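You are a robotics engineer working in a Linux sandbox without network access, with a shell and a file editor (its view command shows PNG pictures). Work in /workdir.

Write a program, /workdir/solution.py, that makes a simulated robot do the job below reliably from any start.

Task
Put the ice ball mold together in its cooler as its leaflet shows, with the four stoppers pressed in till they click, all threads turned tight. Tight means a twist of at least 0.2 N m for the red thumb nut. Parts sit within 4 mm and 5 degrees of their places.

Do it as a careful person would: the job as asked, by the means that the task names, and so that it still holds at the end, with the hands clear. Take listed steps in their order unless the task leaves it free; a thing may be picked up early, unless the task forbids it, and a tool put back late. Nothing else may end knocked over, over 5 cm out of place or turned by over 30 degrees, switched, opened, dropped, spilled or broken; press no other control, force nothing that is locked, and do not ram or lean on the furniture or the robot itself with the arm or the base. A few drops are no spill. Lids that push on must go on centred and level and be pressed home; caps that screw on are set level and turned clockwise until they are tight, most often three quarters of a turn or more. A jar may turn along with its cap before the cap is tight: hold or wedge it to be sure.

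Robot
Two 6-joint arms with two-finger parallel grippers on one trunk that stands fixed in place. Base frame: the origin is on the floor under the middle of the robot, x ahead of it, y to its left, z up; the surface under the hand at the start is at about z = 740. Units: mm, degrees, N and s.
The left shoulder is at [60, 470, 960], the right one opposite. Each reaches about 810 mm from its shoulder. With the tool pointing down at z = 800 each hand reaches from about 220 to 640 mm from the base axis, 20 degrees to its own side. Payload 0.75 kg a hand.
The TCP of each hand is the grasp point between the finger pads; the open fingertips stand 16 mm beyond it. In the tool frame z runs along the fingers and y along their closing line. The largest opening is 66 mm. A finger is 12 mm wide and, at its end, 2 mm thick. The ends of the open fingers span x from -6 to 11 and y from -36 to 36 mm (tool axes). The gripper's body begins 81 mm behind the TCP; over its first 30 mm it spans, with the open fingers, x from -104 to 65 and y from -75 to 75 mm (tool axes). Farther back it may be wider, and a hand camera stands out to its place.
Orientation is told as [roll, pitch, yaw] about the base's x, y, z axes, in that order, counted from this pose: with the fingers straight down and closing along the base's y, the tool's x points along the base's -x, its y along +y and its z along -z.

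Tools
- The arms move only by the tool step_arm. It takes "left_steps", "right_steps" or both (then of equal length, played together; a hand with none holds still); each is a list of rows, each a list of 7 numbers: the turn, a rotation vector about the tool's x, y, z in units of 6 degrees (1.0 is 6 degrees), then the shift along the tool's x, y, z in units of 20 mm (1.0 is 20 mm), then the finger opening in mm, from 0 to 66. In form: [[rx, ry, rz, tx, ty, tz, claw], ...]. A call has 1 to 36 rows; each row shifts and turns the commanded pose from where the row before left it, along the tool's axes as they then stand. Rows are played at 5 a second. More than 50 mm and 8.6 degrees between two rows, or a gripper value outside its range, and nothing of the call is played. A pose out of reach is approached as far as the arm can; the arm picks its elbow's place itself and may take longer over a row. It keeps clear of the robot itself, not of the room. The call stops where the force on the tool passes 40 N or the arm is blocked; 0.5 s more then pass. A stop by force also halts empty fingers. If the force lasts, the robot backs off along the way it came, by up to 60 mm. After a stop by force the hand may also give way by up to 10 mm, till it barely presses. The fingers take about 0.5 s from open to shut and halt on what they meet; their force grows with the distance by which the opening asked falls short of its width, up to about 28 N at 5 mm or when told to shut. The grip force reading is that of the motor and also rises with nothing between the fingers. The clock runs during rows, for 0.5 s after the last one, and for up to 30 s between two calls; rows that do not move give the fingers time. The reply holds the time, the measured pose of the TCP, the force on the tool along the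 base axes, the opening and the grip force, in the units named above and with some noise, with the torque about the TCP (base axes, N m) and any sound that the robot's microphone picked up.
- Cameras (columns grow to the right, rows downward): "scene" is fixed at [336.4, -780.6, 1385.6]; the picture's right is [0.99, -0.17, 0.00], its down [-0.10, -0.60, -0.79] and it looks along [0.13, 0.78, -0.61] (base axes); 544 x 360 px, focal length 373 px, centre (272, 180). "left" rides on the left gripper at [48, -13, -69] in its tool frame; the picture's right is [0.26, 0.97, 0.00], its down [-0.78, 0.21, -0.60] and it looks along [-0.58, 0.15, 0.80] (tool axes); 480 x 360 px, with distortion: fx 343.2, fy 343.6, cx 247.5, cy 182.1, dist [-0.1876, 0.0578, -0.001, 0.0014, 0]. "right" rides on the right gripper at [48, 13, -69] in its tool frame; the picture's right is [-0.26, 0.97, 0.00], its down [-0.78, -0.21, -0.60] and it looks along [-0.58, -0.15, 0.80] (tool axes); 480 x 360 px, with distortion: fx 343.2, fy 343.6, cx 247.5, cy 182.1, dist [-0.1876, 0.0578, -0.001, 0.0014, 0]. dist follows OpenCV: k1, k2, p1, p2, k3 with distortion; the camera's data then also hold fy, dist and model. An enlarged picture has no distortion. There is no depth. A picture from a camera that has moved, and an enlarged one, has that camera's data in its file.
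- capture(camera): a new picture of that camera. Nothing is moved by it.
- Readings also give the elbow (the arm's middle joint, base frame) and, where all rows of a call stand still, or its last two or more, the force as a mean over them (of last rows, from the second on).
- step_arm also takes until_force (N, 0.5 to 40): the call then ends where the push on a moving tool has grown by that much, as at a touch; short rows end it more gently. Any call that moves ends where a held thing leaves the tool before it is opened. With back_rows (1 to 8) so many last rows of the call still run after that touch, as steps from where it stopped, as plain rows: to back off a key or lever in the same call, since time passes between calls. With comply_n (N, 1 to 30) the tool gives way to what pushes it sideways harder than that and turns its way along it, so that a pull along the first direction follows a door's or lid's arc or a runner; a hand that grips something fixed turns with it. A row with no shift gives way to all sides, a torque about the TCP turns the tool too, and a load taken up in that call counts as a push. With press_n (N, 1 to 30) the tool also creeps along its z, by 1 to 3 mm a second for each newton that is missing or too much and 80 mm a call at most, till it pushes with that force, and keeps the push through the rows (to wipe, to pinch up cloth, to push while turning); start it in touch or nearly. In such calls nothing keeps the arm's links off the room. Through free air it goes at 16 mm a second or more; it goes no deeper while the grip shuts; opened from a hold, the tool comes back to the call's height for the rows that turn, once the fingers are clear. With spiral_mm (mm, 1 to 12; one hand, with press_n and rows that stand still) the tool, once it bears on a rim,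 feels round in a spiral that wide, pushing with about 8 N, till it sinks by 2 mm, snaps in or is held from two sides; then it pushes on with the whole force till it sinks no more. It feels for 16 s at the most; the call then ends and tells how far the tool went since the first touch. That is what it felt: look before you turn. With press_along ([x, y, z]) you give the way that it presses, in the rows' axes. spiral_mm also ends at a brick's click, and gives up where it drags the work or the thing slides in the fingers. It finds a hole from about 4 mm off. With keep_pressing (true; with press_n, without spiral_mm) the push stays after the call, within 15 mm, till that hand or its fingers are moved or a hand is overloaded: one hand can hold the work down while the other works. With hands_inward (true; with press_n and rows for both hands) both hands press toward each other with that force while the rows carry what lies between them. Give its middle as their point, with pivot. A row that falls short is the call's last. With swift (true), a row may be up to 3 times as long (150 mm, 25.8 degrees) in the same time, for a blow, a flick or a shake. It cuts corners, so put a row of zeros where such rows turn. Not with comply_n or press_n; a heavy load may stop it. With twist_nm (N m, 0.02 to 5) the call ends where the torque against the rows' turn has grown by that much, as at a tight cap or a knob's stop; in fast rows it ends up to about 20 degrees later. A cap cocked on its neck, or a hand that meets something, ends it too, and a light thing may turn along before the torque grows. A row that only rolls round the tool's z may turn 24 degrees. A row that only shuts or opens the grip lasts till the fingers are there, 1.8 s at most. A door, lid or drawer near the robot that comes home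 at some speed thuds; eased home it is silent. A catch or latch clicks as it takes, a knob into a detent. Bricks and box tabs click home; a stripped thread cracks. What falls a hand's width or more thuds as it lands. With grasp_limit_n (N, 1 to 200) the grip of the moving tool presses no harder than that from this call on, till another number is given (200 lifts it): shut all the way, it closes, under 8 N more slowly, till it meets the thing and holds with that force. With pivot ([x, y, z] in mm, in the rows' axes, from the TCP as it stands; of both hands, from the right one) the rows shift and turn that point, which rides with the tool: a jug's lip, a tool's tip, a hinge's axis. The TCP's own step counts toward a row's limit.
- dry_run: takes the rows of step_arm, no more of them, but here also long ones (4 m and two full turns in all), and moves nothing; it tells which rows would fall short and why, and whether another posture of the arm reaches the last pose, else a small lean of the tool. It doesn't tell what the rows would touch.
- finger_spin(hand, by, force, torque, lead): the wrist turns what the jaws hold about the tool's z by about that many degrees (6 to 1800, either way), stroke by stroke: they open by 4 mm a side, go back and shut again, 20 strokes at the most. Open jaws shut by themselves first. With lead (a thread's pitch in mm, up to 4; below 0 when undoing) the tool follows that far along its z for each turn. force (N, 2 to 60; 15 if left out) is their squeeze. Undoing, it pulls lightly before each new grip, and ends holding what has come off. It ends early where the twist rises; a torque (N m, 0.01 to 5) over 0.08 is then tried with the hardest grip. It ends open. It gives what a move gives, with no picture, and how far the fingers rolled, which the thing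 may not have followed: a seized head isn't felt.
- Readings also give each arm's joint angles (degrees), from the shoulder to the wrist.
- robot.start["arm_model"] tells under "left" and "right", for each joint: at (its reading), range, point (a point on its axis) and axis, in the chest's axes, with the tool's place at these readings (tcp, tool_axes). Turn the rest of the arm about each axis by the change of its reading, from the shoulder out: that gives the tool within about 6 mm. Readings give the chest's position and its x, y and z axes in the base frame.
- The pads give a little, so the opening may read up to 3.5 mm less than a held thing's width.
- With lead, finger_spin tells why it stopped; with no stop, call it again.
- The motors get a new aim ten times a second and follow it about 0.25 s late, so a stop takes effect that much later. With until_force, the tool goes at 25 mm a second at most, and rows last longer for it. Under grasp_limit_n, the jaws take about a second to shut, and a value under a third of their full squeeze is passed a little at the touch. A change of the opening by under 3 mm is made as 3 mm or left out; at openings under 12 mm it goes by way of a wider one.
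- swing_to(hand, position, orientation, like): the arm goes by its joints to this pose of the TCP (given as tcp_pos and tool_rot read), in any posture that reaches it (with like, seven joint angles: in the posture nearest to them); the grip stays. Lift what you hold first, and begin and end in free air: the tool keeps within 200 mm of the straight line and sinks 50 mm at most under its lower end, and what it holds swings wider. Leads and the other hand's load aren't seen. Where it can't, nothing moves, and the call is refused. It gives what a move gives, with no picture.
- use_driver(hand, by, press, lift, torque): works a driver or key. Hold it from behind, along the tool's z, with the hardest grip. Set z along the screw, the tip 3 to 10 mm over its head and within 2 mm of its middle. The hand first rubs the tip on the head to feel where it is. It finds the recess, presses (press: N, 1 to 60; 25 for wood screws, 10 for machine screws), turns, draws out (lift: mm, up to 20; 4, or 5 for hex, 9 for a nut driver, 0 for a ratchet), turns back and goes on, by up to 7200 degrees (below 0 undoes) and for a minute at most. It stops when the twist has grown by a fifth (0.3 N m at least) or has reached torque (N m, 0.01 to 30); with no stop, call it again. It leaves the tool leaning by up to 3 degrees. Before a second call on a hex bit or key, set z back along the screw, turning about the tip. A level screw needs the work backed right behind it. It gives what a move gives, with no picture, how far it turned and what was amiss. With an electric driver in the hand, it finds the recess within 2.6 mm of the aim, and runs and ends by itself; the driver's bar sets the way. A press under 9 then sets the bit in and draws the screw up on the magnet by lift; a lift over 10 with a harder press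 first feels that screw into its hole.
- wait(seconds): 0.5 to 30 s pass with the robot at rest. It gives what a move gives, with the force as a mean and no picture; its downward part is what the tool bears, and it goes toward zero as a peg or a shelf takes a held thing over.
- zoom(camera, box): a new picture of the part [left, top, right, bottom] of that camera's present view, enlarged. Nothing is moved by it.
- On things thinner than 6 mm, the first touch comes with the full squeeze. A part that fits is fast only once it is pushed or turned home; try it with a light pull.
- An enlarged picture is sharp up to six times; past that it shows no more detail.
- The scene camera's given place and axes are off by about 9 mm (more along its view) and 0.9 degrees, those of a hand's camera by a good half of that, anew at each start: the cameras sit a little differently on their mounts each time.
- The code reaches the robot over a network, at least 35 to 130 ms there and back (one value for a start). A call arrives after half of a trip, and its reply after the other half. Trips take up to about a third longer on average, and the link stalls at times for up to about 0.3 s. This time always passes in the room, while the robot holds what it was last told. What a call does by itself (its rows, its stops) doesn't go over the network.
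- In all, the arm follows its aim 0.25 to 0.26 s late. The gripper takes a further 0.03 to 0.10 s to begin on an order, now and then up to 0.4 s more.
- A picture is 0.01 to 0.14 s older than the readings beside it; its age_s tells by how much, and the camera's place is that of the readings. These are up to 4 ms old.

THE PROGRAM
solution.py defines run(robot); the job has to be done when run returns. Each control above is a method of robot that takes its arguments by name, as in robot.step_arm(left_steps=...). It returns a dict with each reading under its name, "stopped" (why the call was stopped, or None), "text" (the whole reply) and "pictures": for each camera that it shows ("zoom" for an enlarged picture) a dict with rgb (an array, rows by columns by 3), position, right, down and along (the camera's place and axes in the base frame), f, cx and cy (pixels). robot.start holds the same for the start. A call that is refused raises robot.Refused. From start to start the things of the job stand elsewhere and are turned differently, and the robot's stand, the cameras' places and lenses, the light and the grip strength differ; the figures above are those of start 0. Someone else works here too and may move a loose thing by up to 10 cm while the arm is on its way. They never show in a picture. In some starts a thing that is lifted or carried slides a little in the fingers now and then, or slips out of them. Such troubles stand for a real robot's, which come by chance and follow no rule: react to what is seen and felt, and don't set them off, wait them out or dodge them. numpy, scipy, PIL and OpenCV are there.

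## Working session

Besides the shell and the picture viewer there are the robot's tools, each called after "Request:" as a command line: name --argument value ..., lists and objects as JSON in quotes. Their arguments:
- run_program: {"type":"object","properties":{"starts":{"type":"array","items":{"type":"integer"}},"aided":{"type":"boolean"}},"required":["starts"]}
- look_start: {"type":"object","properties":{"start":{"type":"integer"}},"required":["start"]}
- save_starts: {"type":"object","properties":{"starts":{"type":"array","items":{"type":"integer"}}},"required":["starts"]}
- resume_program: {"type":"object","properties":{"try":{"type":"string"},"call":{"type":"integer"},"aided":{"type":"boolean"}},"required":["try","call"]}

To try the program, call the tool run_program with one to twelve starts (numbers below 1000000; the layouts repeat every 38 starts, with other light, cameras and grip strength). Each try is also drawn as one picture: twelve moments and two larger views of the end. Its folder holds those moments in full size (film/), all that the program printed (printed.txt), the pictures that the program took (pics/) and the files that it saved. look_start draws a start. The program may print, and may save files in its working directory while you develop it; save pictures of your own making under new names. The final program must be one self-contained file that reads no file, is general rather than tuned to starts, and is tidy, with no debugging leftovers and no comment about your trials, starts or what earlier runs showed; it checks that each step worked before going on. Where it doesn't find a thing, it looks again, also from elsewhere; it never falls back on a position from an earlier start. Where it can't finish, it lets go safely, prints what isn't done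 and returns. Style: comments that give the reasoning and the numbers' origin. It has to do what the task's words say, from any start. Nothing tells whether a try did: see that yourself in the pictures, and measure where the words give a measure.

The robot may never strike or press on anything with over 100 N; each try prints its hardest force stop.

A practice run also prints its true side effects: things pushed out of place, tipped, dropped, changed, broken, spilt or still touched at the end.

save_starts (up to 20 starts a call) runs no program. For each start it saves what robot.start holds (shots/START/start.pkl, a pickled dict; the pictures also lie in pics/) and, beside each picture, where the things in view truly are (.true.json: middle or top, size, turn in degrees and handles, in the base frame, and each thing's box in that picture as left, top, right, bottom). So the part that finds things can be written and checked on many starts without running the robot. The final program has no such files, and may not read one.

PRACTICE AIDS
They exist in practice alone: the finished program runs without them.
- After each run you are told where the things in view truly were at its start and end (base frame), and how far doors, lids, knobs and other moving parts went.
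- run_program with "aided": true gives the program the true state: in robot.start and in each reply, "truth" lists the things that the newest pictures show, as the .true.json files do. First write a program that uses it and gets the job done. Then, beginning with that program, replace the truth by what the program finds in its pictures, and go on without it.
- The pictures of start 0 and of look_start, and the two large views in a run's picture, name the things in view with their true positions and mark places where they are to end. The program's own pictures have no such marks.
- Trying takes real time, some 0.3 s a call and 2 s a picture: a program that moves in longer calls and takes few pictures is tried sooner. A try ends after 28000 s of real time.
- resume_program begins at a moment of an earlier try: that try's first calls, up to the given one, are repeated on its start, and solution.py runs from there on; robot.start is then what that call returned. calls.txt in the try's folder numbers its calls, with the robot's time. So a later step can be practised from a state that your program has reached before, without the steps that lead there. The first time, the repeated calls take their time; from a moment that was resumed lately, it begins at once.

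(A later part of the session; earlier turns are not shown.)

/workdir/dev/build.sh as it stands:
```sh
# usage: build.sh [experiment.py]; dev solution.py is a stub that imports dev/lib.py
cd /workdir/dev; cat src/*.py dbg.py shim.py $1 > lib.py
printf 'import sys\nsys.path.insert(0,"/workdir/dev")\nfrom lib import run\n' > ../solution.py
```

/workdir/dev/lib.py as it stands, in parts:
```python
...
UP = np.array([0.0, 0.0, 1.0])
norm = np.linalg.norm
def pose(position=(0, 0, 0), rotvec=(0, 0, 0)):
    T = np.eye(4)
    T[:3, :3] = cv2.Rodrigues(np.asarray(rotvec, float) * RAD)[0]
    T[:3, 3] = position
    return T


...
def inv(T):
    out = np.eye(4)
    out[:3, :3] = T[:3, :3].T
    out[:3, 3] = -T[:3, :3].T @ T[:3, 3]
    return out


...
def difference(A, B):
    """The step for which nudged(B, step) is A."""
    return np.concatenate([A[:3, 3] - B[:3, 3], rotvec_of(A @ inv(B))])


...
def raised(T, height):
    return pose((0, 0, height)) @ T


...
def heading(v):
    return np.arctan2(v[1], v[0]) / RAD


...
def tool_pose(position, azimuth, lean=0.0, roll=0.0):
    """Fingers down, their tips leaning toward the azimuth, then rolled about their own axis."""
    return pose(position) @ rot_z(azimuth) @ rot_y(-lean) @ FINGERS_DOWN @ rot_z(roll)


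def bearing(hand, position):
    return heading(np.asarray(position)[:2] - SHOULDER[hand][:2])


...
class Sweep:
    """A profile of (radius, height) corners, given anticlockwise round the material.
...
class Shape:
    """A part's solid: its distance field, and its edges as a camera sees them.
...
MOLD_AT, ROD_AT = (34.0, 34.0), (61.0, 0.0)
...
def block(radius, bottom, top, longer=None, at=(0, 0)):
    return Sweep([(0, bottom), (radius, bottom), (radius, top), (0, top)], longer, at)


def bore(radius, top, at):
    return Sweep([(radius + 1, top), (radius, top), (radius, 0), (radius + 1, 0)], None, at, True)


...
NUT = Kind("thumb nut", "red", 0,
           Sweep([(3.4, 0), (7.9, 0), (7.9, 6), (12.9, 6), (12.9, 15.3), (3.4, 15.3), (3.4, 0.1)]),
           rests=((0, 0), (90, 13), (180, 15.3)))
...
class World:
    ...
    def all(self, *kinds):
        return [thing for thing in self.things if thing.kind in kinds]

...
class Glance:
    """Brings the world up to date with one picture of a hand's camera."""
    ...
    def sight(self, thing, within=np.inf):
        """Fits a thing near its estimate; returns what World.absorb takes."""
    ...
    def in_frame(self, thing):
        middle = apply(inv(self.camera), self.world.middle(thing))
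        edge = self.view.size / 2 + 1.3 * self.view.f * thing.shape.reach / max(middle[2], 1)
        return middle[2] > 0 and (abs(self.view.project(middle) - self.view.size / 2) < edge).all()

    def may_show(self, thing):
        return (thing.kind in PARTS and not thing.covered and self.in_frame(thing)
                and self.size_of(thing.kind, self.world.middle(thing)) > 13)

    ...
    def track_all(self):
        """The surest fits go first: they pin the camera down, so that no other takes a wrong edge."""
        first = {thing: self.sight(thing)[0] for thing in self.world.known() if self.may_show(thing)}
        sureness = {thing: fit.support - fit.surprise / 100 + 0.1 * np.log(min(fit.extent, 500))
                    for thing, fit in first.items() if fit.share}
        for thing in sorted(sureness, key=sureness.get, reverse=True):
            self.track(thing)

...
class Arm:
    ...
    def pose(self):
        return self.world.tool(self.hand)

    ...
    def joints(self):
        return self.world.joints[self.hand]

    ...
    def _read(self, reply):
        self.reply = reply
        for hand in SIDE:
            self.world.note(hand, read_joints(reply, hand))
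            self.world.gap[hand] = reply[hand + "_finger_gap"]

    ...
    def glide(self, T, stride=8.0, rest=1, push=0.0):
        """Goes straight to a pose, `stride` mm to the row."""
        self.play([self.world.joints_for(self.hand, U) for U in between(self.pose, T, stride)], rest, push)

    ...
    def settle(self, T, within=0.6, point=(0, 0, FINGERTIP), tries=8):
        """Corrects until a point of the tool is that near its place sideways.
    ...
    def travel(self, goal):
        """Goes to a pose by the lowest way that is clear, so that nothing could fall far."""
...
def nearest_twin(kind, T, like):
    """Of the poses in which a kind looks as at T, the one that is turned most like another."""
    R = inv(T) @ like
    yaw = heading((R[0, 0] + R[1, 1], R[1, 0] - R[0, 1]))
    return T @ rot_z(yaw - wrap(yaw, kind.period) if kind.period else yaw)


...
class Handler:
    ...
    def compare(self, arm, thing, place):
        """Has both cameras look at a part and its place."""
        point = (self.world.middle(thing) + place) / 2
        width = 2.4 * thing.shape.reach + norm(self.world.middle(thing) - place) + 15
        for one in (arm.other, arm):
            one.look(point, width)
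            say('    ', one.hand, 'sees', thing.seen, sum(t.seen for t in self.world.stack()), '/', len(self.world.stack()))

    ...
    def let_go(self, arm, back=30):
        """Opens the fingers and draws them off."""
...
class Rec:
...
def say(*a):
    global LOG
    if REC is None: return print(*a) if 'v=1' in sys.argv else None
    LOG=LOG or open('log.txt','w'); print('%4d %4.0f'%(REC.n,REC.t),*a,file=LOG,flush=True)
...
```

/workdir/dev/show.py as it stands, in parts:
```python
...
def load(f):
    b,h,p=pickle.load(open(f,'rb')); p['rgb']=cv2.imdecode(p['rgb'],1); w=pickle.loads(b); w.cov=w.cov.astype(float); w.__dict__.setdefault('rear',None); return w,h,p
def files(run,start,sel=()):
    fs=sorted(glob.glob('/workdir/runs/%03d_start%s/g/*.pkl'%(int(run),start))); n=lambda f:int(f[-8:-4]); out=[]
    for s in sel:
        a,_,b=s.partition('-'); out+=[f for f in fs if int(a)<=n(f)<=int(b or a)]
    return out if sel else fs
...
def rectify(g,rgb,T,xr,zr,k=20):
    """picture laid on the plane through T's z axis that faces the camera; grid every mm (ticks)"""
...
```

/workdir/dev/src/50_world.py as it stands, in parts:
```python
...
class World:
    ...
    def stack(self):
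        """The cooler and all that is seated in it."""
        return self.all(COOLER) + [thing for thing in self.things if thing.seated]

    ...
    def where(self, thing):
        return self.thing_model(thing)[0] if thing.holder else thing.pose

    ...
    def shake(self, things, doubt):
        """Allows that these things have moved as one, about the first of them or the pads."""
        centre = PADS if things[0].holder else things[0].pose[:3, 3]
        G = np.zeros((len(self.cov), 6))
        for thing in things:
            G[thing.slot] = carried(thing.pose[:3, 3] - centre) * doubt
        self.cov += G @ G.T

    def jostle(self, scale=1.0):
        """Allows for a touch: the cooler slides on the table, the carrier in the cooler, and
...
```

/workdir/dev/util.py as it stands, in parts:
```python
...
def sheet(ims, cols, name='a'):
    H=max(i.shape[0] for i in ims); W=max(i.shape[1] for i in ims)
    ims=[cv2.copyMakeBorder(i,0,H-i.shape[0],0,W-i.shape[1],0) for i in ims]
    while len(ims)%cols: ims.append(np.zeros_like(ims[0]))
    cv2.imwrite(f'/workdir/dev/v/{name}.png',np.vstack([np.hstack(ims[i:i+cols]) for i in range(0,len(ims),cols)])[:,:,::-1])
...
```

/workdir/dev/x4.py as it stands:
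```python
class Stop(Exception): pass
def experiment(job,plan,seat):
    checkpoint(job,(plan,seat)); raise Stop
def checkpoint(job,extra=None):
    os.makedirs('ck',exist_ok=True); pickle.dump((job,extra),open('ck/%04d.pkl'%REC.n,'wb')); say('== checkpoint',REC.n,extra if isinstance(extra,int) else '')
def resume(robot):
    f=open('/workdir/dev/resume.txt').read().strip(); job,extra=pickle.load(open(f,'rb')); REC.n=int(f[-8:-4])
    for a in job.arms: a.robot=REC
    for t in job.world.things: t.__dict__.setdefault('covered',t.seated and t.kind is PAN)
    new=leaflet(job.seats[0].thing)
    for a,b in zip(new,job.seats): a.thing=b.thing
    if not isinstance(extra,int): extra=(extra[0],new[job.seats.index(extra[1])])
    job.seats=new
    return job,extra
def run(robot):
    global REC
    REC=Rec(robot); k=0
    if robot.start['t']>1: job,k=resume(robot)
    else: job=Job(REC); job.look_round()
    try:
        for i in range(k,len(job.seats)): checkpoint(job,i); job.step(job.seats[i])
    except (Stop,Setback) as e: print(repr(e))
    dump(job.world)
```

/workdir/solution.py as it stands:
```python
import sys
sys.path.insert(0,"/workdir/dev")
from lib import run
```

```bash
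cd /workdir/runs; cut -c1-130 022_start8/log.txt | head -n -25 | grep -v "sees True" | tr -s ' '
```

```text
 183 0 == checkpoint 183 4
 183 0 plan cup left 1.1 [378.49 160.33 748.29] lean 15 15
 192 310 took cup gap 46.0 [-0.25 0.84 -2.99 -0.14 0.14 -0.17]
 194 312 load cup True gap 44.9 [-0.86 -0.44 0.77 1.75 -1.94 -0.32]
 196 319 load cup True gap 44.9 [-0.14 -0.12 0.24 0.48 -0.09 -0.45]
 206 328 above [ 0.05 -0.23 -0.58 0.05 0.14 0.05]
 207 329 down 2.0 0 [-0.23 1.17 0.35 -0.06 0.05 0.09]
 208 330 down 0.0 0 [ 0.26 1.03 2.08 -0.1 -0.04 0.16]
 209 331 down 0.0 3 [ 0.14 0.91 0.82 -0.05 -0.05 0.01]
 210 332 down 0.0 6 [0.04 1.02 0.83 0.1 0. 0.06]
 215 336 rests [-0.12 0.45 0.37 0.05 0.08 -0. ]
 215 336 == checkpoint 215 5
 215 336 plan cup left 0.5 [381.13 227.17 748.41] lean 5 5
 224 353 took cup gap 45.6 [ 2.25 0.79 -0.19 -0.24 -0.39 -0.13]
 226 355 load cup True gap 44.9 [ 0.08 0.24 0.77 0.12 -0.54 -0.06]
 228 362 load cup True gap 44.5 [-0.25 0.04 0.29 0.07 -0.18 -0.17]
 236 368 above [-0.2 0.52 -1.42 -0. 0.05 -0.03]
 237 369 down 2.0 0 [ 1.03 -1.3 2.21 -0.46 -0.18 0.05]
 238 370 down 2.0 3 [ 0.48 1.3 0.16 0.16 -0.08 0.13]
 239 371 down 0.0 0 [ 0.71 0.86 1.96 0.11 -0.13 -0.07]
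 240 372 down 0.0 3 [ 1.68 -1.15 1.32 -0.37 -0.46 -0.05]
 241 373 down 0.0 6 [ 1.58 -1.33 0.94 -0.42 -0.48 -0.05]
 246 378 rests [ 0.47 -0.38 0.72 0.28 -0.14 0. ]
 246 378 == checkpoint 246 6
 246 378 plan cup left 1.2 [383.62 293.99 748.33] lean 20 20
 256 399 took cup gap 44.1 [ 0.03 0.36 -0.19 -0.18 0.1 -0.29]
 258 400 load cup True gap 43.7 [ 0.79 -0.08 -0.43 0.08 0.23 -0.23]
 260 407 load cup True gap 43.3 [ 0.04 0.07 -0.11 -0.16 0.02 -0.37]
 262 407 miss cup share 0.41 sup 0.37 fill 0.72 sur 4
 267 411 above [ 0.04 0.45 -0.74 0.16 0.04 -0.13]
 268 413 down 2.0 0 [ 0.44 -0.55 0.23 0.05 -0.18 0.11]
 269 414 down 0.0 0 [-0.88 -0.79 -0.13 -0.19 0.02 -0.11]
 270 415 down 0.0 3 [-0.82 0.6 0.04 0.19 0.12 0.07]
 271 417 down 0.0 6 [-0.43 0.01 -0.12 0.12 -0.09 -0.4 ]
 276 421 rests [-0.3 -0.64 0.23 0.03 -0.16 -0. ]
 276 421 == checkpoint 276 7
 276 421 plan dome left 0.9 [461.35 224.09 747.69] lean 22 25
 284 435 took dome gap 14.4 [ 0.62 0.41 -0.17 -0.24 -0.16 -0.02]
 286 437 load dome True gap 14.4 [ 0.32 -0.41 -2.92 0.38 1.78 0.44]
 289 446 load dome True gap 14.4 [-0.15 -0.07 -0.28 0.16 -0.52 0.35]
 296 450 above [ 0.37 0. 0.07 0.03 -0.26 -0.06]
 297 452 down 3.1 0 [ 0.32 -1.96 2.29 -0.42 -0.1 -0.08]
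 298 453 down 3.1 3 [ 0.23 -1.63 1.79 -0.37 -0.07 -0.07]
 299 454 down 0.0 0 [-0.43 -0.62 0.28 0.02 0.13 -0.08]
 300 455 down 0.0 3 [-0.04 -0.33 0.33 0. 0.12 0.31]
 301 456 down 0.0 6 [ 0.08 -0.85 -0.28 -0.09 0.01 -0.06]
 306 460 rests [ 0.29 -0.3 -0.63 0.25 -0.28 -0. ]
 306 460 == checkpoint 306 8
 306 460 plan dome left 0.3 [458.81 156.75 747.72] lean 15 15
 314 473 took dome gap 14.4 [ 0.83 -1.1 -1.36 -0.15 -0.18 -0.1 ]
 316 475 load dome True gap 14.4 [-0.6 -0.48 -2.82 1.56 -1.01 0.85]
 318 481 load dome True gap 14.4 [-0.14 -0.1 0.04 0.4 -1.31 0.28]
 325 486 above [-0.15 -0.45 -0.85 -0.11 -0.03 -0.16]
 326 487 down 3.1 0 [ 0.26 -0.32 1.41 -0.31 -0.13 0.06]
 327 488 down 0.0 0 [ 1.34 -2.45 4.74 -0.77 -0.41 0.08]
 328 489 down 0.0 3 [ 0.16 0.34 1.24 0.02 -0.06 0.12]
 329 490 down 0.0 6 [-0.04 -0.59 0.16 -0.19 -0.13 0.07]
 334 494 rests [-0.22 -0.06 -0.62 0.4 -0.07 0. ]
 334 494 == checkpoint 334 9
 334 494 plan dome left 0.1 [463.99 290.99 747.87] lean 10 10
 343 509 took dome gap 14.0 [-0.62 0.25 -1.83 -0.1 0.15 0.11]
 345 511 miss dome share 0.60 sup 0.49 fill 0.68 sur 7
 345 511 miss dome share 0.61 sup 0.48 fill 0.68 sur 6
 345 511 miss dome share 0.60 sup 0.48 fill 0.68 sur 2
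 345 511 load dome False gap 14.0 [0. 0. 0. 0. 0. 0.]
 347 516 load dome False gap 14.0 [0. 0. 0. 0. 0. 0.]
 348 516 right sees False 7 / 9
 349 516 left sees False 7 / 9
 352 519 miss dome share 0.65 sup 0.35 fill 0.77 sur 6
 352 519 miss dome share 0.62 sup 0.33 fill 0.76 sur 6
 352 519 left sees False 8 / 9
 358 524 above [ 0.29 0.58 -0.83 0.18 -0.16 -0.06]
 359 526 down 3.1 0 [ 0.32 -0.98 2.9 -0.25 -0.32 -0.1 ]
 360 527 down 3.1 3 [-0.51 -0.64 -0.81 0.01 -0.11 -0.06]
 361 528 down 0.0 0 [-0.19 -0.94 0.71 -0.15 -0.14 -0.1 ]
 362 529 down 0.0 3 [-0.46 -0.56 0.7 -0.1 -0.07 -0.08]
 363 530 down 0.0 6 [-0.43 -0.7 0.63 -0.1 -0.07 -0.08]
 368 534 rests [ 0.05 0.87 -0.73 -0.95 -0.07 0. ]
 368 534 == checkpoint 368 10
 368 534 plan dome left 0.0 [456.25 89.58 747.57] lean 0 0
 376 549 took dome gap 14.4 [-0.59 0.55 -2.42 0.18 0.05 -0.1 ]
 378 551 load dome True gap 14.4 [-0.1 -0.86 1. 0.04 1.57 0.24]
 381 564 load dome True gap 14.4 [ 0.48 0.45 -2.55 -0.14 -2.81 0.64]
 389 570 above [ 0.07 0.08 -1. 0.13 0.07 0.17]
 390 571 down 3.1 0 [ 0.27 -0.41 2.97 -0.11 -0.04 0.07]
 391 572 down 3.1 3 [ 0.14 0.18 0.68 -0.08 -0.03 0.07]
 392 574 down 0.0 0 [ 0.5 -0.57 1.88 -0.18 -0.08 0.07]
 393 574 down 0.0 3 [ 0.64 -0.38 1.07 -0.19 -0.09 0.09]
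 394 576 down 0.0 6 [ 0.64 -0.38 1.07 -0.19 -0.09 0.09]
 399 580 rests [ 0.41 -0.21 -0.66 0.12 0.01 0. ]
 399 580 == checkpoint 399 11
 399 580 plan clamp plate right 0.3 [ 356.15 -464.39 747.81] lean 0 0
 408 596 took clamp plate gap 11.3 [-0.83 0.38 -1.46 0.08 0.12 -0.02]
 410 598 load clamp plate True gap 11.3 [ 0.29 -0.09 -0.21 0.61 0.05 0.36]
 412 605 load clamp plate True gap 11.3 [ 0.24 -0.16 -0.18 -0.78 -0.16 -0.08]
 422 612 above [ 0.04 0.34 -0.55 0.08 0.13 -0.07]
 423 613 down 16.5 0 [ 0.24 -0.06 0.07 0.01 0.07 -0.05]
 424 615 down 8.2 0 [ 0. -0.25 -0.11 0. 0.08 -0.04]
 425 616 down 0.0 0 [ 0.51 0.4 0.32 0.04 0.03 -0.13]
 426 617 down 0.0 3 [ 0.47 -0.07 -0.32 -0.04 -0.15 0.08]
 427 618 down 0.0 6 [ 0.46 -0.22 -0.36 0.12 -0.23 0.14]
 432 623 rests [ 0.73 -0.85 -0.51 0.39 -0.17 0.36]
 432 623 == checkpoint 432 12
 432 623 plan thumb nut left 1.8 [536. 75.8 747.79] lean 20 20
 442 645 took thumb nut gap 24.6 [ 0.12 -0.09 -2.45 0.19 -0.03 0.1 ]
 444 646 load thumb nut True gap 24.6 [ 0.59 0. -0.42 -0.36 0.36 -0.03]
 447 659 load thumb nut True gap 24.6 [ 0.08 -0.1 -0.33 0.2 -0.78 -0.07]
 458 667 above [-0.63 0.13 0.06 0.07 0.1 -0.07]
 459 669 down 11.5 0 [-0.49 -0.78 2.76 -0.09 0.04 -0.22]
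 460 670 down 11.5 3 [-1.12 1.35 -3.28 0.34 0.36 0.05]
 461 671 down 11.5 0 [ 0.64 -1.93 3.07 -0.21 0.01 -0.22]
 462 672 down 11.5 3 [-0.39 0.35 -0.11 -0.05 0.15 -0.28]
 463 673 down 11.5 6 [-0.75 1.27 -2.83 0.31 0.48 0.18]
 463 673 == checkpoint 463 
```

```bash
cd /workdir/dev; export OMP_NUM_THREADS=1 OPENBLAS_NUM_THREADS=1; python show.py 22 8 286 345 352 431 432 444 448-458 c=3 k=1.25
```

```text
(no output)
```

View /workdir/dev/v/a.png

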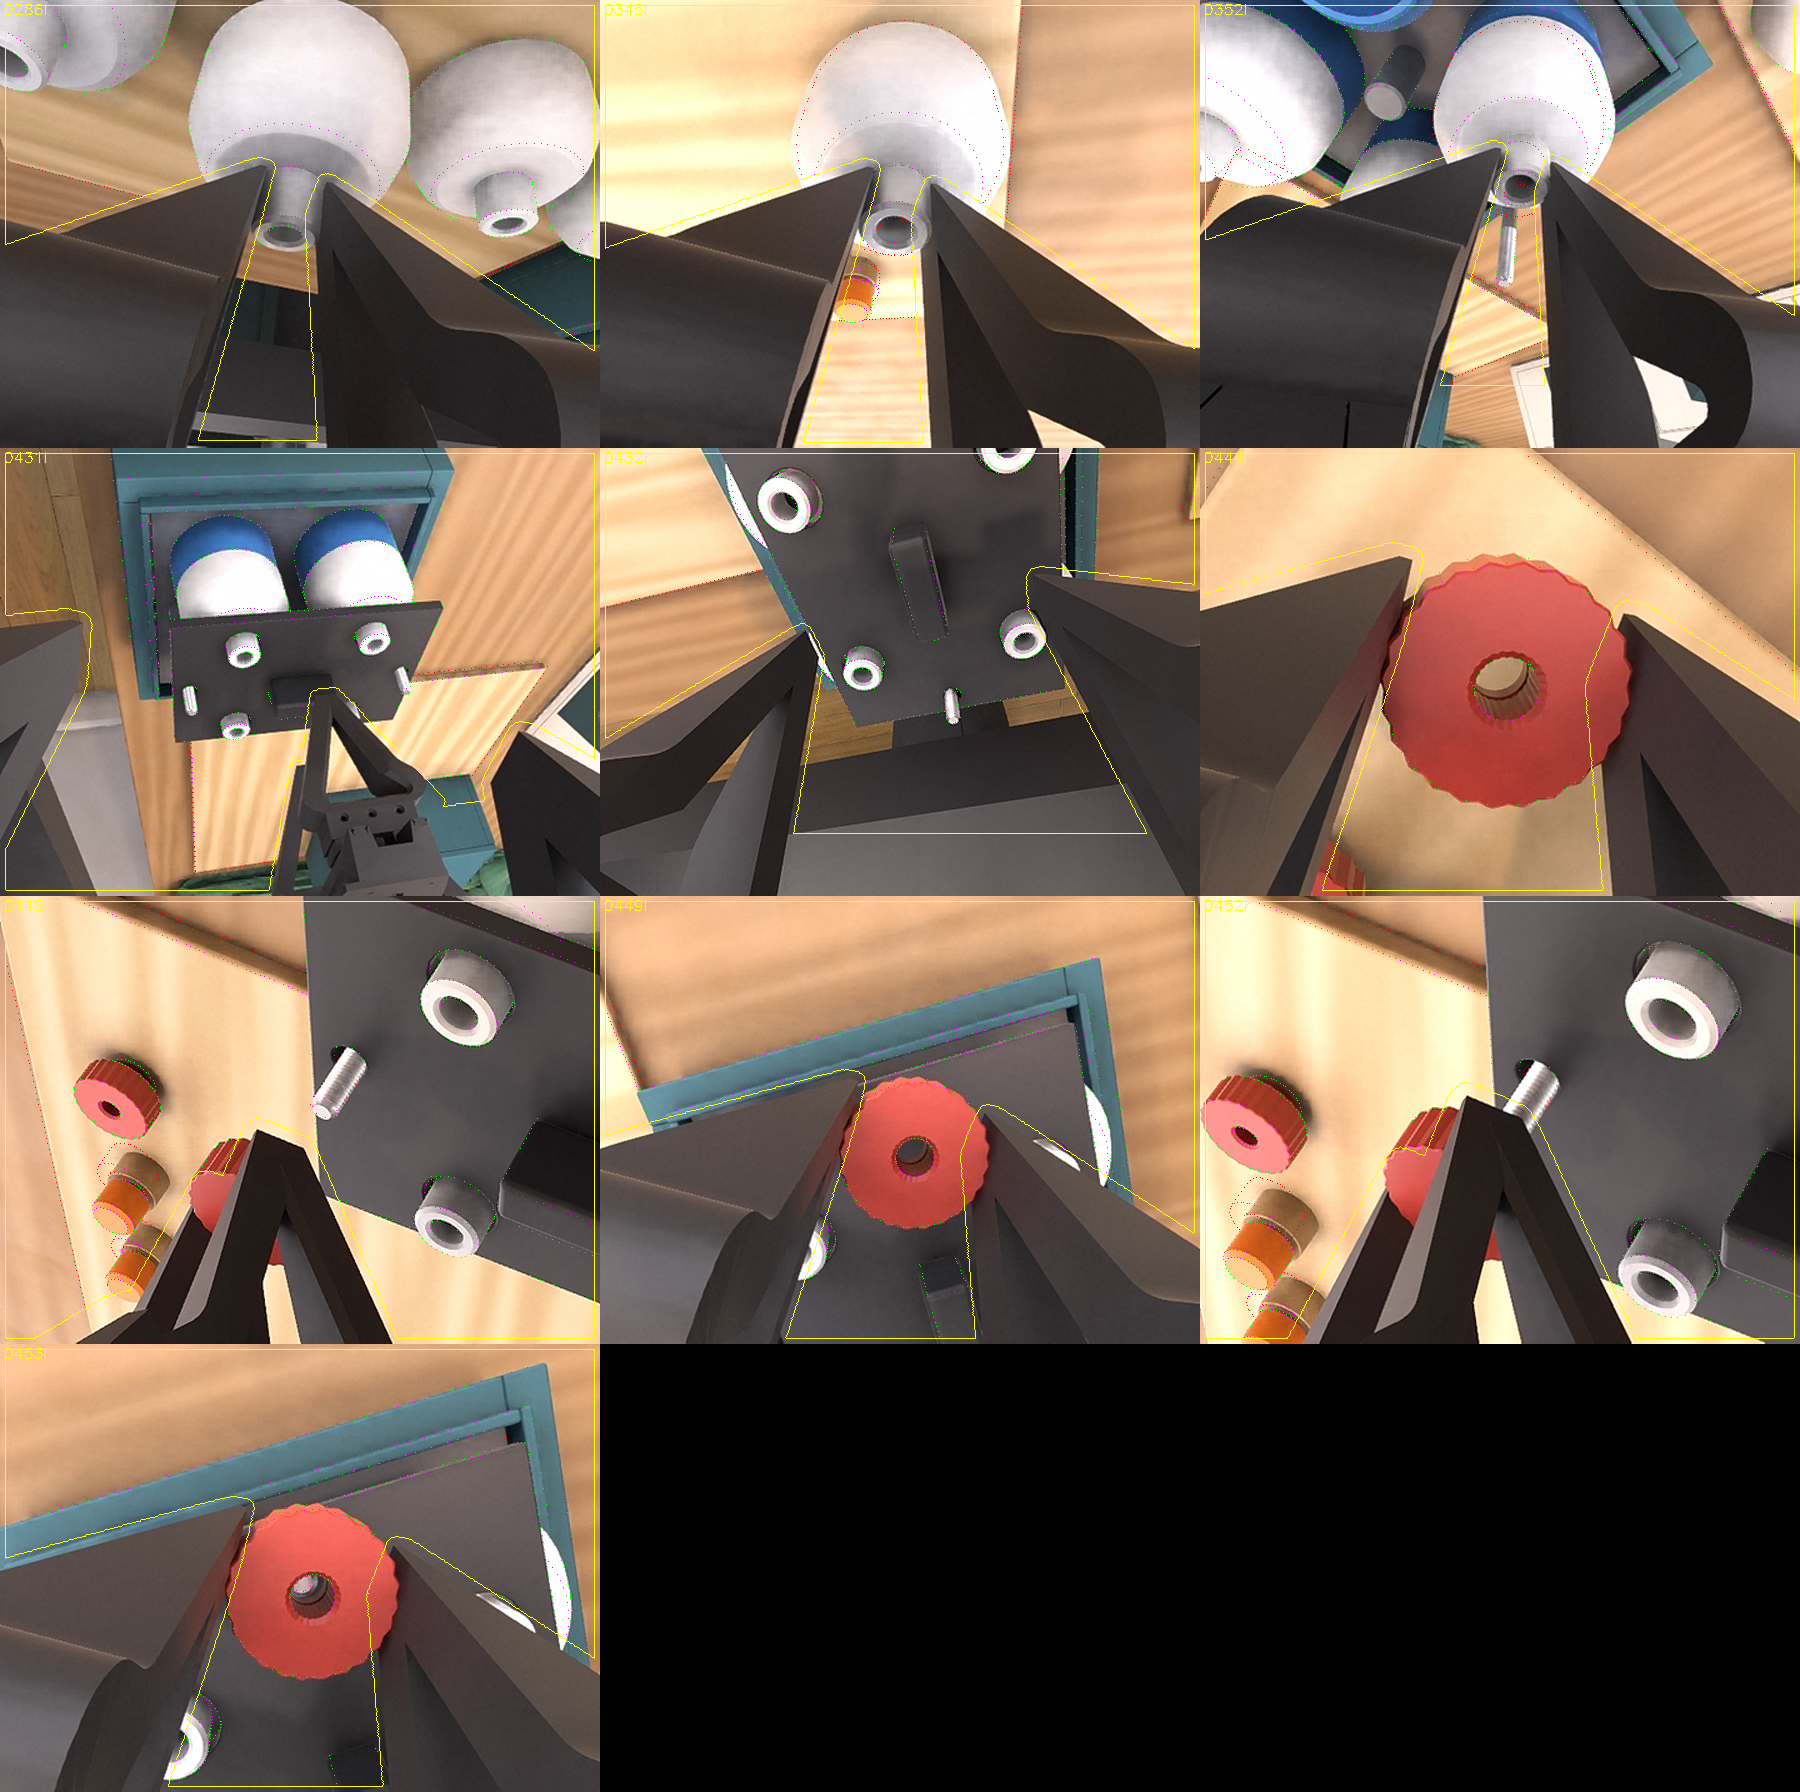

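```bash
cd /workdir/dev; export OMP_NUM_THREADS=1 OPENBLAS_NUM_THREADS=1; sed '/^def run/,$d' x4.py > xc.py; cp xc.py x5.py; cat >> x5.py <<'E'
def run(robot):
    global REC
    REC=Rec(robot); job,(plan,seat)=resume(robot); w=job.world; h=job.handler; arm=plan.arm; nut=arm.load
    def rel(): return difference(nearest_twin(NUT,w.where(nut),seat.pose()),seat.pose())
    def target(z): return raised(nearest_twin(NUT,seat.pose(),plan.goal)@inv(nut.pose),z)
    for z,p in ((7,3),(5,3),(4,6)):
        arm.glide(target(z),3,push=p); say('down',z,p,rel())
    h.let_go(arm); w.jostle(); h.compare(arm,nut,seat.pose()[:3,3]); say('rests',rel())
    T=tool_pose(nut.pose[:3,3]+UP*(11-5+16),bearing(arm.hand,nut.pose[:3,3]),0,-60)
    arm.travel(raised(T,25)); h.compare(arm,nut,seat.pose()[:3,3]); say('rests',rel())
    T=tool_pose(nut.pose[:3,3]+UP*(11-5+16),bearing(arm.hand,nut.pose[:3,3]),0,-60)
    arm.glide(T,5); arm.settle(T,0.6); say('at',difference(arm.pose,T))
    checkpoint(job,(plan,seat))
    for k in range(4):
        r=REC.finger_spin(hand=arm.hand,by=720,force=15,torque=0.3,lead=1.0); arm._read(r)
        print(r['text'][:500] if k==0 else '',r['t'],r[arm.hand+'_ft_torque'],r[arm.hand+'_ft_force'],arm.gap,arm.joints[5])
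        w.jostle(3); w.shake([nut],(2,2,2,1,1,1)); h.compare(arm,nut,seat.pose()[:3,3]); say('spun',rel(),'tool',difference(arm.pose,T),'cooler',w.stack()[0].pose[:2,3],heading(w.stack()[0].pose[:,0]))
E
sh build.sh x5.py; echo /workdir/runs/022_start8/ck/0463.pkl > resume.txt; python -c "import lib"
```

```text
(no output)
```

Request:
resume_program --try "022_start8" --call 463

```text
start 8: the program crashed; ended at 723 s after 23 calls; force stops 0; side effects: none; picture: runs/023_start8/film.png
truly, at the start (base frame, mm): mold cooler middle [461.0, -64.0, 768.0], turned -92.0 degrees; water pan middle [377.0, -256.0, 763.0], turned -92.0 degrees; mold carrier middle [537.0, -275.0, 789.0], turned -90.0 degrees; blue mold cup middle [386.0, 292.0, 766.0], turned -93.0 degrees; white mold dome middle [466.0, 288.0, 770.0], turned -93.0 degrees; blue mold cup middle [383.0, 225.0, 766.0], turned -93.0 degrees; white mold dome middle [463.0, 221.0, 770.0], turned -93.0 degrees; blue mold cup middle [380.0, 158.0, 766.0], turned -93.0 degrees; white mold dome middle [460.0, 154.0, 770.0], turned -93.0 degrees; blue mold cup middle [377.0, 91.0, 766.0], turned -93.0 degrees; white mold dome middle [457.0, 87.0, 770.0], turned -93.0 degrees; clamp plate middle [353.0, -465.0, 761.0], turned -90.0 degrees; cooler hood middle [525.0, -465.0, 808.0], turned -90.0 degrees; orange stopper middle [546.0, 296.0, 761.0], turned -93.0 degrees; orange stopper middle [544.0, 254.0, 761.0], turned -93.0 degrees; orange stopper middle [542.0, 213.0, 761.0], turned -93.0 degrees
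truly, at the end (base frame, mm): mold cooler middle [343.0, -43.0, 768.0], turned -91.0 degrees; water pan middle [343.0, -42.0, 765.0], turned 179.0 degrees; mold carrier middle [344.0, -43.0, 821.0], turned -1.0 degrees; blue mold cup middle [312.0, -9.0, 799.0], turned 14.0 degrees; white mold dome middle [466.0, 288.0, 770.0], turned -93.0 degrees; blue mold cup middle [379.0, -9.0, 799.0], turned 57.0 degrees; white mold dome middle [463.0, 225.0, 770.0], turned -106.0 degrees; blue mold cup middle [310.0, -76.0, 799.0], turned 132.0 degrees; white mold dome middle [460.0, 154.0, 770.0], turned -93.0 degrees; blue mold cup middle [377.0, -77.0, 799.0], turned -90.0 degrees; white mold dome middle [457.0, 87.0, 770.0], turned -93.0 degrees; clamp plate middle [340.0, 9.0, 830.0], turned -14.0 degrees; cooler hood middle [525.0, -465.0, 808.0], turned -90.0 degrees; orange stopper middle [546.0, 296.0, 761.0], turned -93.0 degrees; orange stopper middle [544.0, 255.0, 761.0], turned -93.0 degrees; orange stopper middle [542.0, 213.0, 761.0], turned -93.0 degrees
Traceback (most recent call last):
  File "/workdir/dev/lib.py", line 1992, in run
    arm.glide(T,5); arm.settle(T,0.6); say('at',difference(arm.pose,T))
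                    ~~~~~~~~~~^^^^^^^
  File "/workdir/dev/lib.py", line 1311, in settle
    raise Setback(f"the {self.hand} hand doesn't get to its place")
lib.Setback: the left hand doesn't get to its place
```

```bash
cd /workdir/runs; cut -c1-700 023_start8/log.txt | grep -v "sees True" | tr -s ' '
```

```text
 464 650 down 7 3 [-86.62 299.47 92.39 3.35 17.3 0. ]
 468 669 down 5 3 [-40.9 87.67 16.54 1.69 5. 0. ]
 469 677 down 4 6 [-41.1 88.54 13.53 1.82 4.97 0. ]
 472 680 miss clamp plate share 0.61 sup 0.18 fill 0.54 sur 4
 472 680 miss dome share 0.38 sup 0.35 fill 0.00 sur 1
 472 680 miss dome share 0.35 sup 0.36 fill 0.00 sur 2
 472 680 miss thumb nut share 1.00 sup 0.25 fill 0.00 sur 2
 472 680 miss dome share 0.39 sup 0.37 fill 0.00 sur 0
 472 680 miss dome share 0.34 sup 0.37 fill 0.00 sur 3
 472 680 miss thumb nut share 1.00 sup 0.23 fill 0.00 sur 2
 472 680 miss clamp plate share 0.60 sup 0.24 fill 0.55 sur 2
 472 680 right sees False 0 / 12
 473 680 left sees False 0 / 12
 473 680 rests [-41.1 88.55 13.53 1.82 4.97 0. ]
 476 690 miss clamp plate share 0.58 sup 0.21 fill 0.54 sur 3
 476 690 miss dome share 0.38 sup 0.35 fill 0.00 sur 1
 476 690 miss dome share 0.35 sup 0.36 fill 0.00 sur 5
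 476 690 miss thumb nut share 1.00 sup 0.21 fill 0.00 sur 3
 476 690 miss dome share 0.38 sup 0.36 fill 0.00 sur 1
 476 690 miss dome share 0.35 sup 0.36 fill 0.00 sur 5
 476 690 miss clamp plate share 0.58 sup 0.20 fill 0.54 sur 3
 476 690 miss thumb nut share 1.00 sup 0.23 fill 0.00 sur 4
 476 690 right sees False 0 / 12
 477 690 miss thumb nut share 0.74 sup 0.13 fill 0.00 sur 5
 477 690 miss thumb nut share 0.74 sup 0.12 fill 0.00 sur 5
 477 690 left sees False 0 / 12
 477 690 rests [-41.1 88.55 13.53 1.82 4.97 -0. ]
```

```bash
cd /workdir/dev; export OMP_NUM_THREADS=1 OPENBLAS_NUM_THREADS=1; cat > t7.py <<'E'
# t7.py KIND run:start:call ... : rectified close views of the largest thing of a kind
import sys; from show import *
import lib
K=getattr(lib,sys.argv[1]); ims=[]; k=int(sys.argv[2])
for a in sys.argv[3:]:
    r,s,c=a.split(':'); w,h,p=load(files(r,s,[c])[0]); g=Glance(w,h,p); g.track_all()
    t=max((t for t in w.all(K) if t.pose is not None and g.in_frame(t)),key=lambda t:g.sight(t)[0].extent)
    im,el=rectify(g,p['rgb'],w.where(t),(-K.radius//1-2,K.radius//1+3),(-12,K.shape.height//1+10),k); print(a,el); ims.append(im)
sheet(ims,len(ims))
E
ls ../runs/022_start8/g | tr '\n' ' ' | sed 's/.pkl//g'; python t7.py DOME 10 22:8:305 22:8:333 22:8:398
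```

```text
0186 0188 0194 0196 0197 0198 0202 0203 0214 0215 0217 0219 0226 0228 0229 0230 0233 0234 0245 0246 0249 0251 0258 0260 0261 0262 0265 0266 0275 0276 0278 0280 0286 0289 0290 0291 0293 0294 0305 0306 0308 0310 0316 0318 0319 0320 0322 0323 0333 0334 0336 0338 0345 0347 0348 0349 0351 0352 0367 0368 0370 0372 0378 0381 0382 0383 0385 0386 0398 0399 0402 0404 0410 0412 0413 0414 0416 0417 0431 0432 0436 0438 0444 0447 0448 0449 0452 0453 22:8:305 45.9315807631029
22:8:333 47.44849831488295
22:8:398 46.82801797900857
```

View /workdir/dev/v/a.png

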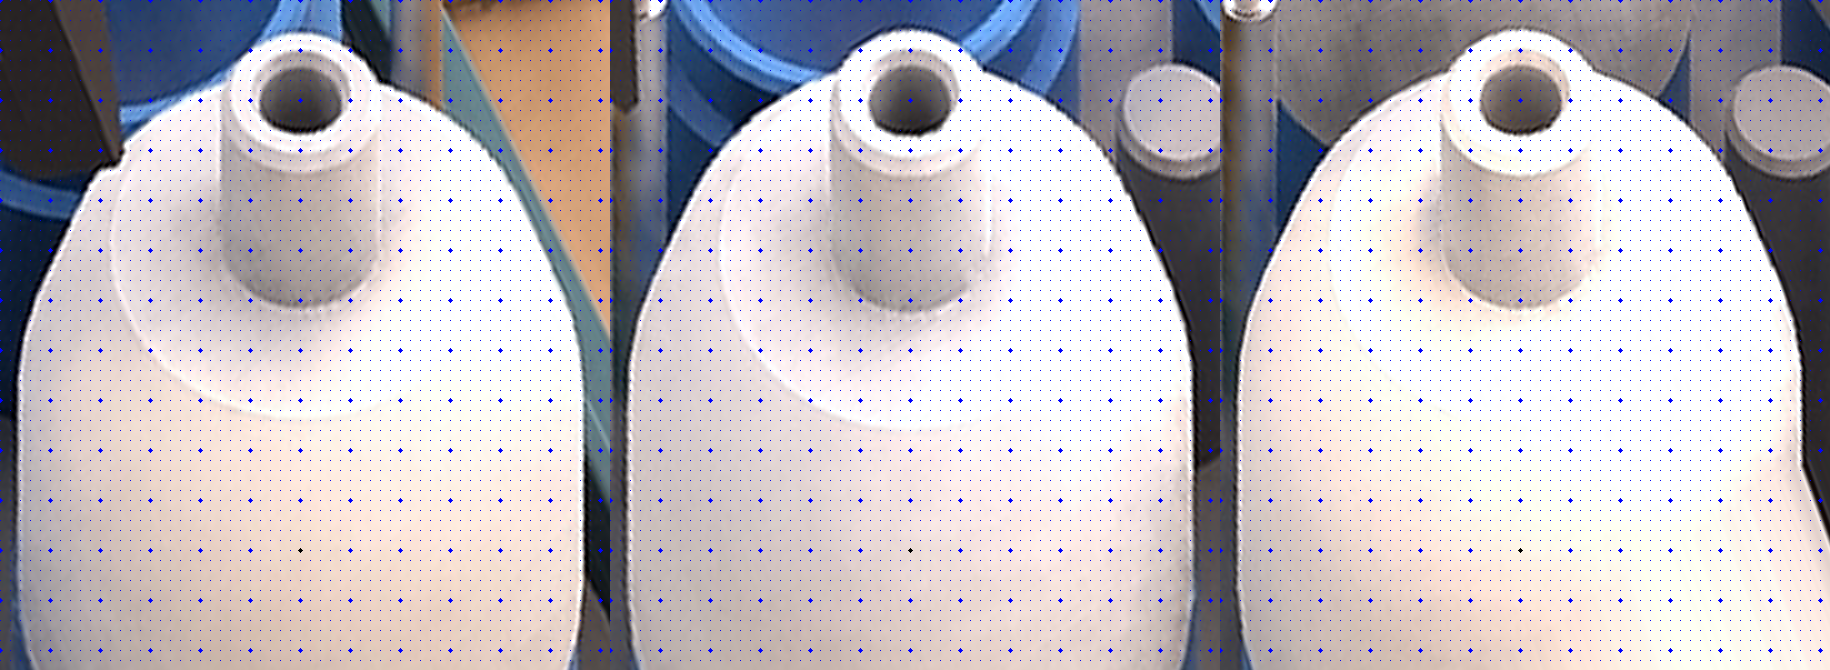

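```bash
cd /workdir/dev; export OMP_NUM_THREADS=1 OPENBLAS_NUM_THREADS=1; cat > t8.py <<'E'
# dimension search on close frames
import sys; from show import *
import lib
M=dict(
DOME=(dict(z1=16,r2=26.5,z2=22.5,r3=23.3,rt=19.3,zt=32,rb=4.15),lambda d:[Sweep([(0,0),(28,0),(28,d.z1),(d.r2,d.z2),(d.r3,28),(d.rt,d.zt),(8,d.zt),(8,44),(7,45),(5,45),(d.rb,44),(d.rb,30)])]),
CUP=(dict(f=5.5,sh=29.7,lip=24.3,ri=21.3,lt=24.3),lambda d:[Sweep([(0,0),(18,0),(18,d.f),(28,d.f),(28,d.sh),(d.lip,d.sh),(d.lt,36),(d.ri,36),(20,28),(15,21),(8,16),(0,14.5)])]),
PLATE=(dict(t=5,h=9.3,r=3.9,tw=5.6,tl=12.2,th=25.7),lambda d:[block(50,0,d.t,20),bore(d.h,d.t,MOLD_AT),bore(d.r,d.t,ROD_AT),block(d.tw,d.t,d.th,d.tl)]),
CARRIER=(dict(t=5.8,h=18.6,p=6.8,ph=39.5,rod=61,m=34),lambda d:[block(71,0,d.t,0),bore(d.h,d.t,(d.m,d.m)),Sweep([(0,d.t),(d.p,d.t),(d.p,d.ph-1),(d.p-1,d.ph),(0,d.ph)]),Sweep([(0,5.7),(3,5.7),(3,81),(2,82),(0,82)],at=(d.rod,0))]),
NUT=(dict(r=12.9,hub=7.9,z0=6,h=15.3,b=3.4),lambda d:[Sweep([(d.b,0),(d.hub,0),(d.hub,d.z0),(d.r,d.z0),(d.r,d.h),(d.b,d.h),(d.b,.1)])]),
COOLER=(dict(w=48,lip=75.3,i=72.4,f=10,o=85,t=56),lambda d:[Sweep([(0,0),(85,0),(d.o,d.w),(d.lip,d.w),(d.lip,d.t),(d.i,d.t),(d.i,d.f),(0,d.f)],0)]),
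PAN=(dict(a=70.5,b=70.8,i=69,tw=5.2,tl=14,th=28),lambda d:[Sweep([(0,.4),(d.a,.4),(d.b,29.8),(d.i,29.8),(d.i,3),(0,3)],0),block(d.tw,3,d.th,d.tl)]),
)
class D(dict): __getattr__=dict.__getitem__
RUNS=eval(sys.argv[1])
for name in sys.argv[2:]:
    K=getattr(lib,name); d=D(M[name][0]); mk=M[name][1]; cases=[]; S0=lib.Sighting
    class Cap(S0):
        def __init__(s,*a,**k): s.a=a; S0.__init__(s,*a,**k)
    lib.Sighting=Cap
    for r,st,sel in RUNS:
        for f in files(r,st,[sel]):
            w,h,p=load(f)
            for t in w.things: t.covered=t.seated and t.kind is PAN
            g=Glance(w,h,p)
            if not any(t.pose is not None and g.may_show(t) for t in w.all(K)): continue
            g.track_all()
            for t in w.all(K):
                if t.seen:
                    s=g.sight(t)[0]; sc=g.view.f/norm(s.pose[:3,3])
                    if s.extent>250 and sc>1.2: cases.append((s.extent*min(sc,4),s.a))
    lib.Sighting=S0
    cases=[c[1] for c in sorted(cases,key=lambda c:-c[0])[:40]]
    def val(d):
        sh=Shape(*mk(d)); v=[]
        for view,_,col,T,sp,oth,_ in cases:
            s=S0(view,sh,col,T,sp+np.diag([.2]*6)**2,oth); v.append(s.match.mean()-s.surprise/300 if s.share else 0)
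        return np.mean(v)
    print(name,len(cases),'start %.3f'%val(d))
    for st in (.4,.25,.15):
        for k in d:
            h=st*(3 if k in('z1','z2') else 1); xs=np.array([-2,-1,0,1,2])*h; ys=[val(D(d,**{k:d[k]+x})) for x in xs]; a,b,_=np.polyfit(xs,ys,2)
            d[k]=round(d[k]+float(np.clip(-b/2/a,xs[0],xs[-1]) if a<0 else xs[np.argmax(ys)]),2)
        print('  %.3f'%val(d),dict(d),flush=True)
E
R='[(22,8,"0-999"),(18,8,"52-163"),(18,1,"52-100")]'
(timeout 570 python t8.py "$R" DOME PLATE NUT > /tmp/o1 2>&1 &  timeout 570 python t8.py "$R" CUP CARRIER COOLER PAN > /tmp/o2 2>&1; wait); cat /tmp/o1 /tmp/o2
```

```text
DOME 40 start 0.634
  0.694 {'z1': 18.4, 'r2': 26.1, 'z2': 22.88, 'r3': 23.36, 'rt': 19.27, 'zt': 31.2, 'rb': 4.28}
  0.795 {'z1': 18.19, 'r2': 25.97, 'z2': 22.99, 'r3': 23.61, 'rt': 18.86, 'zt': 31.03, 'rb': 4.06}
  0.798 {'z1': 18.4, 'r2': 25.95, 'z2': 23.14, 'r3': 23.42, 'rt': 18.69, 'zt': 31.03, 'rb': 4.07}
PLATE 14 start 0.776
  0.797 {'t': 5.62, 'h': 9.17, 'r': 3.85, 'tw': 5.34, 'tl': 11.72, 'th': 24.9}
  0.814 {'t': 5.38, 'h': 9.19, 'r': 3.89, 'tw': 5.84, 'tl': 11.22, 'th': 24.78}
  0.816 {'t': 5.41, 'h': 9.18, 'r': 3.99, 'tw': 5.88, 'tl': 11.11, 'th': 24.48}
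NUT 5 start 0.809
  0.778 {'r': 13.27, 'hub': 7.1, 'z0': 5.62, 'h': 15.3, 'b': 3.81}
  0.855 {'r': 13.08, 'hub': 7.17, 'z0': 5.57, 'h': 15.35, 'b': 3.31}
  0.855 {'r': 13.15, 'hub': 7.18, 'z0': 5.67, 'h': 15.29, 'b': 3.31}
CUP 40 start 0.656
  0.709 {'f': 5.63, 'sh': 29.29, 'lip': 24.29, 'ri': 21.4, 'lt': 23.5}
  0.732 {'f': 5.39, 'sh': 28.83, 'lip': 24.36, 'ri': 21.39, 'lt': 23.56}
  0.737 {'f': 5.09, 'sh': 28.88, 'lip': 24.47, 'ri': 21.42, 'lt': 23.55}
CARRIER 40 start 0.822
  0.856 {'t': 5.52, 'h': 18.54, 'p': 6.88, 'ph': 40.03, 'rod': 61.13, 'm': 34.06}
  0.867 {'t': 5.68, 'h': 18.57, 'p': 6.97, 'ph': 40.13, 'rod': 61.16, 'm': 34.08}
  0.866 {'t': 5.97, 'h': 18.61, 'p': 7.0, 'ph': 40.08, 'rod': 61.25, 'm': 34.09}
COOLER 40 start 0.831
  0.843 {'w': 48.15, 'lip': 75.34, 'i': 72.3, 'f': 10.8, 'o': 84.97, 't': 56.02}
  0.845 {'w': 48.25, 'lip': 75.33, 'i': 72.27, 'f': 10.38, 'o': 84.95, 't': 56.0}
  0.845 {'w': 48.26, 'lip': 75.33, 'i': 72.27, 'f': 10.38, 'o': 84.94, 't': 55.97}
PAN 4 start 0.557
  0.656 {'a': 69.7, 'b': 71.6, 'i': 69.02, 'tw': 5.68, 'tl': 14.14, 'th': 27.91}
  0.658 {'a': 69.56, 'b': 71.53, 'i': 68.99, 'tw': 5.63, 'tl': 14.32, 'th': 28.41}
  0.660 {'a': 69.51, 'b': 71.54, 'i': 68.96, 'tw': 5.6, 'tl': 14.02, 'th': 28.54}
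```

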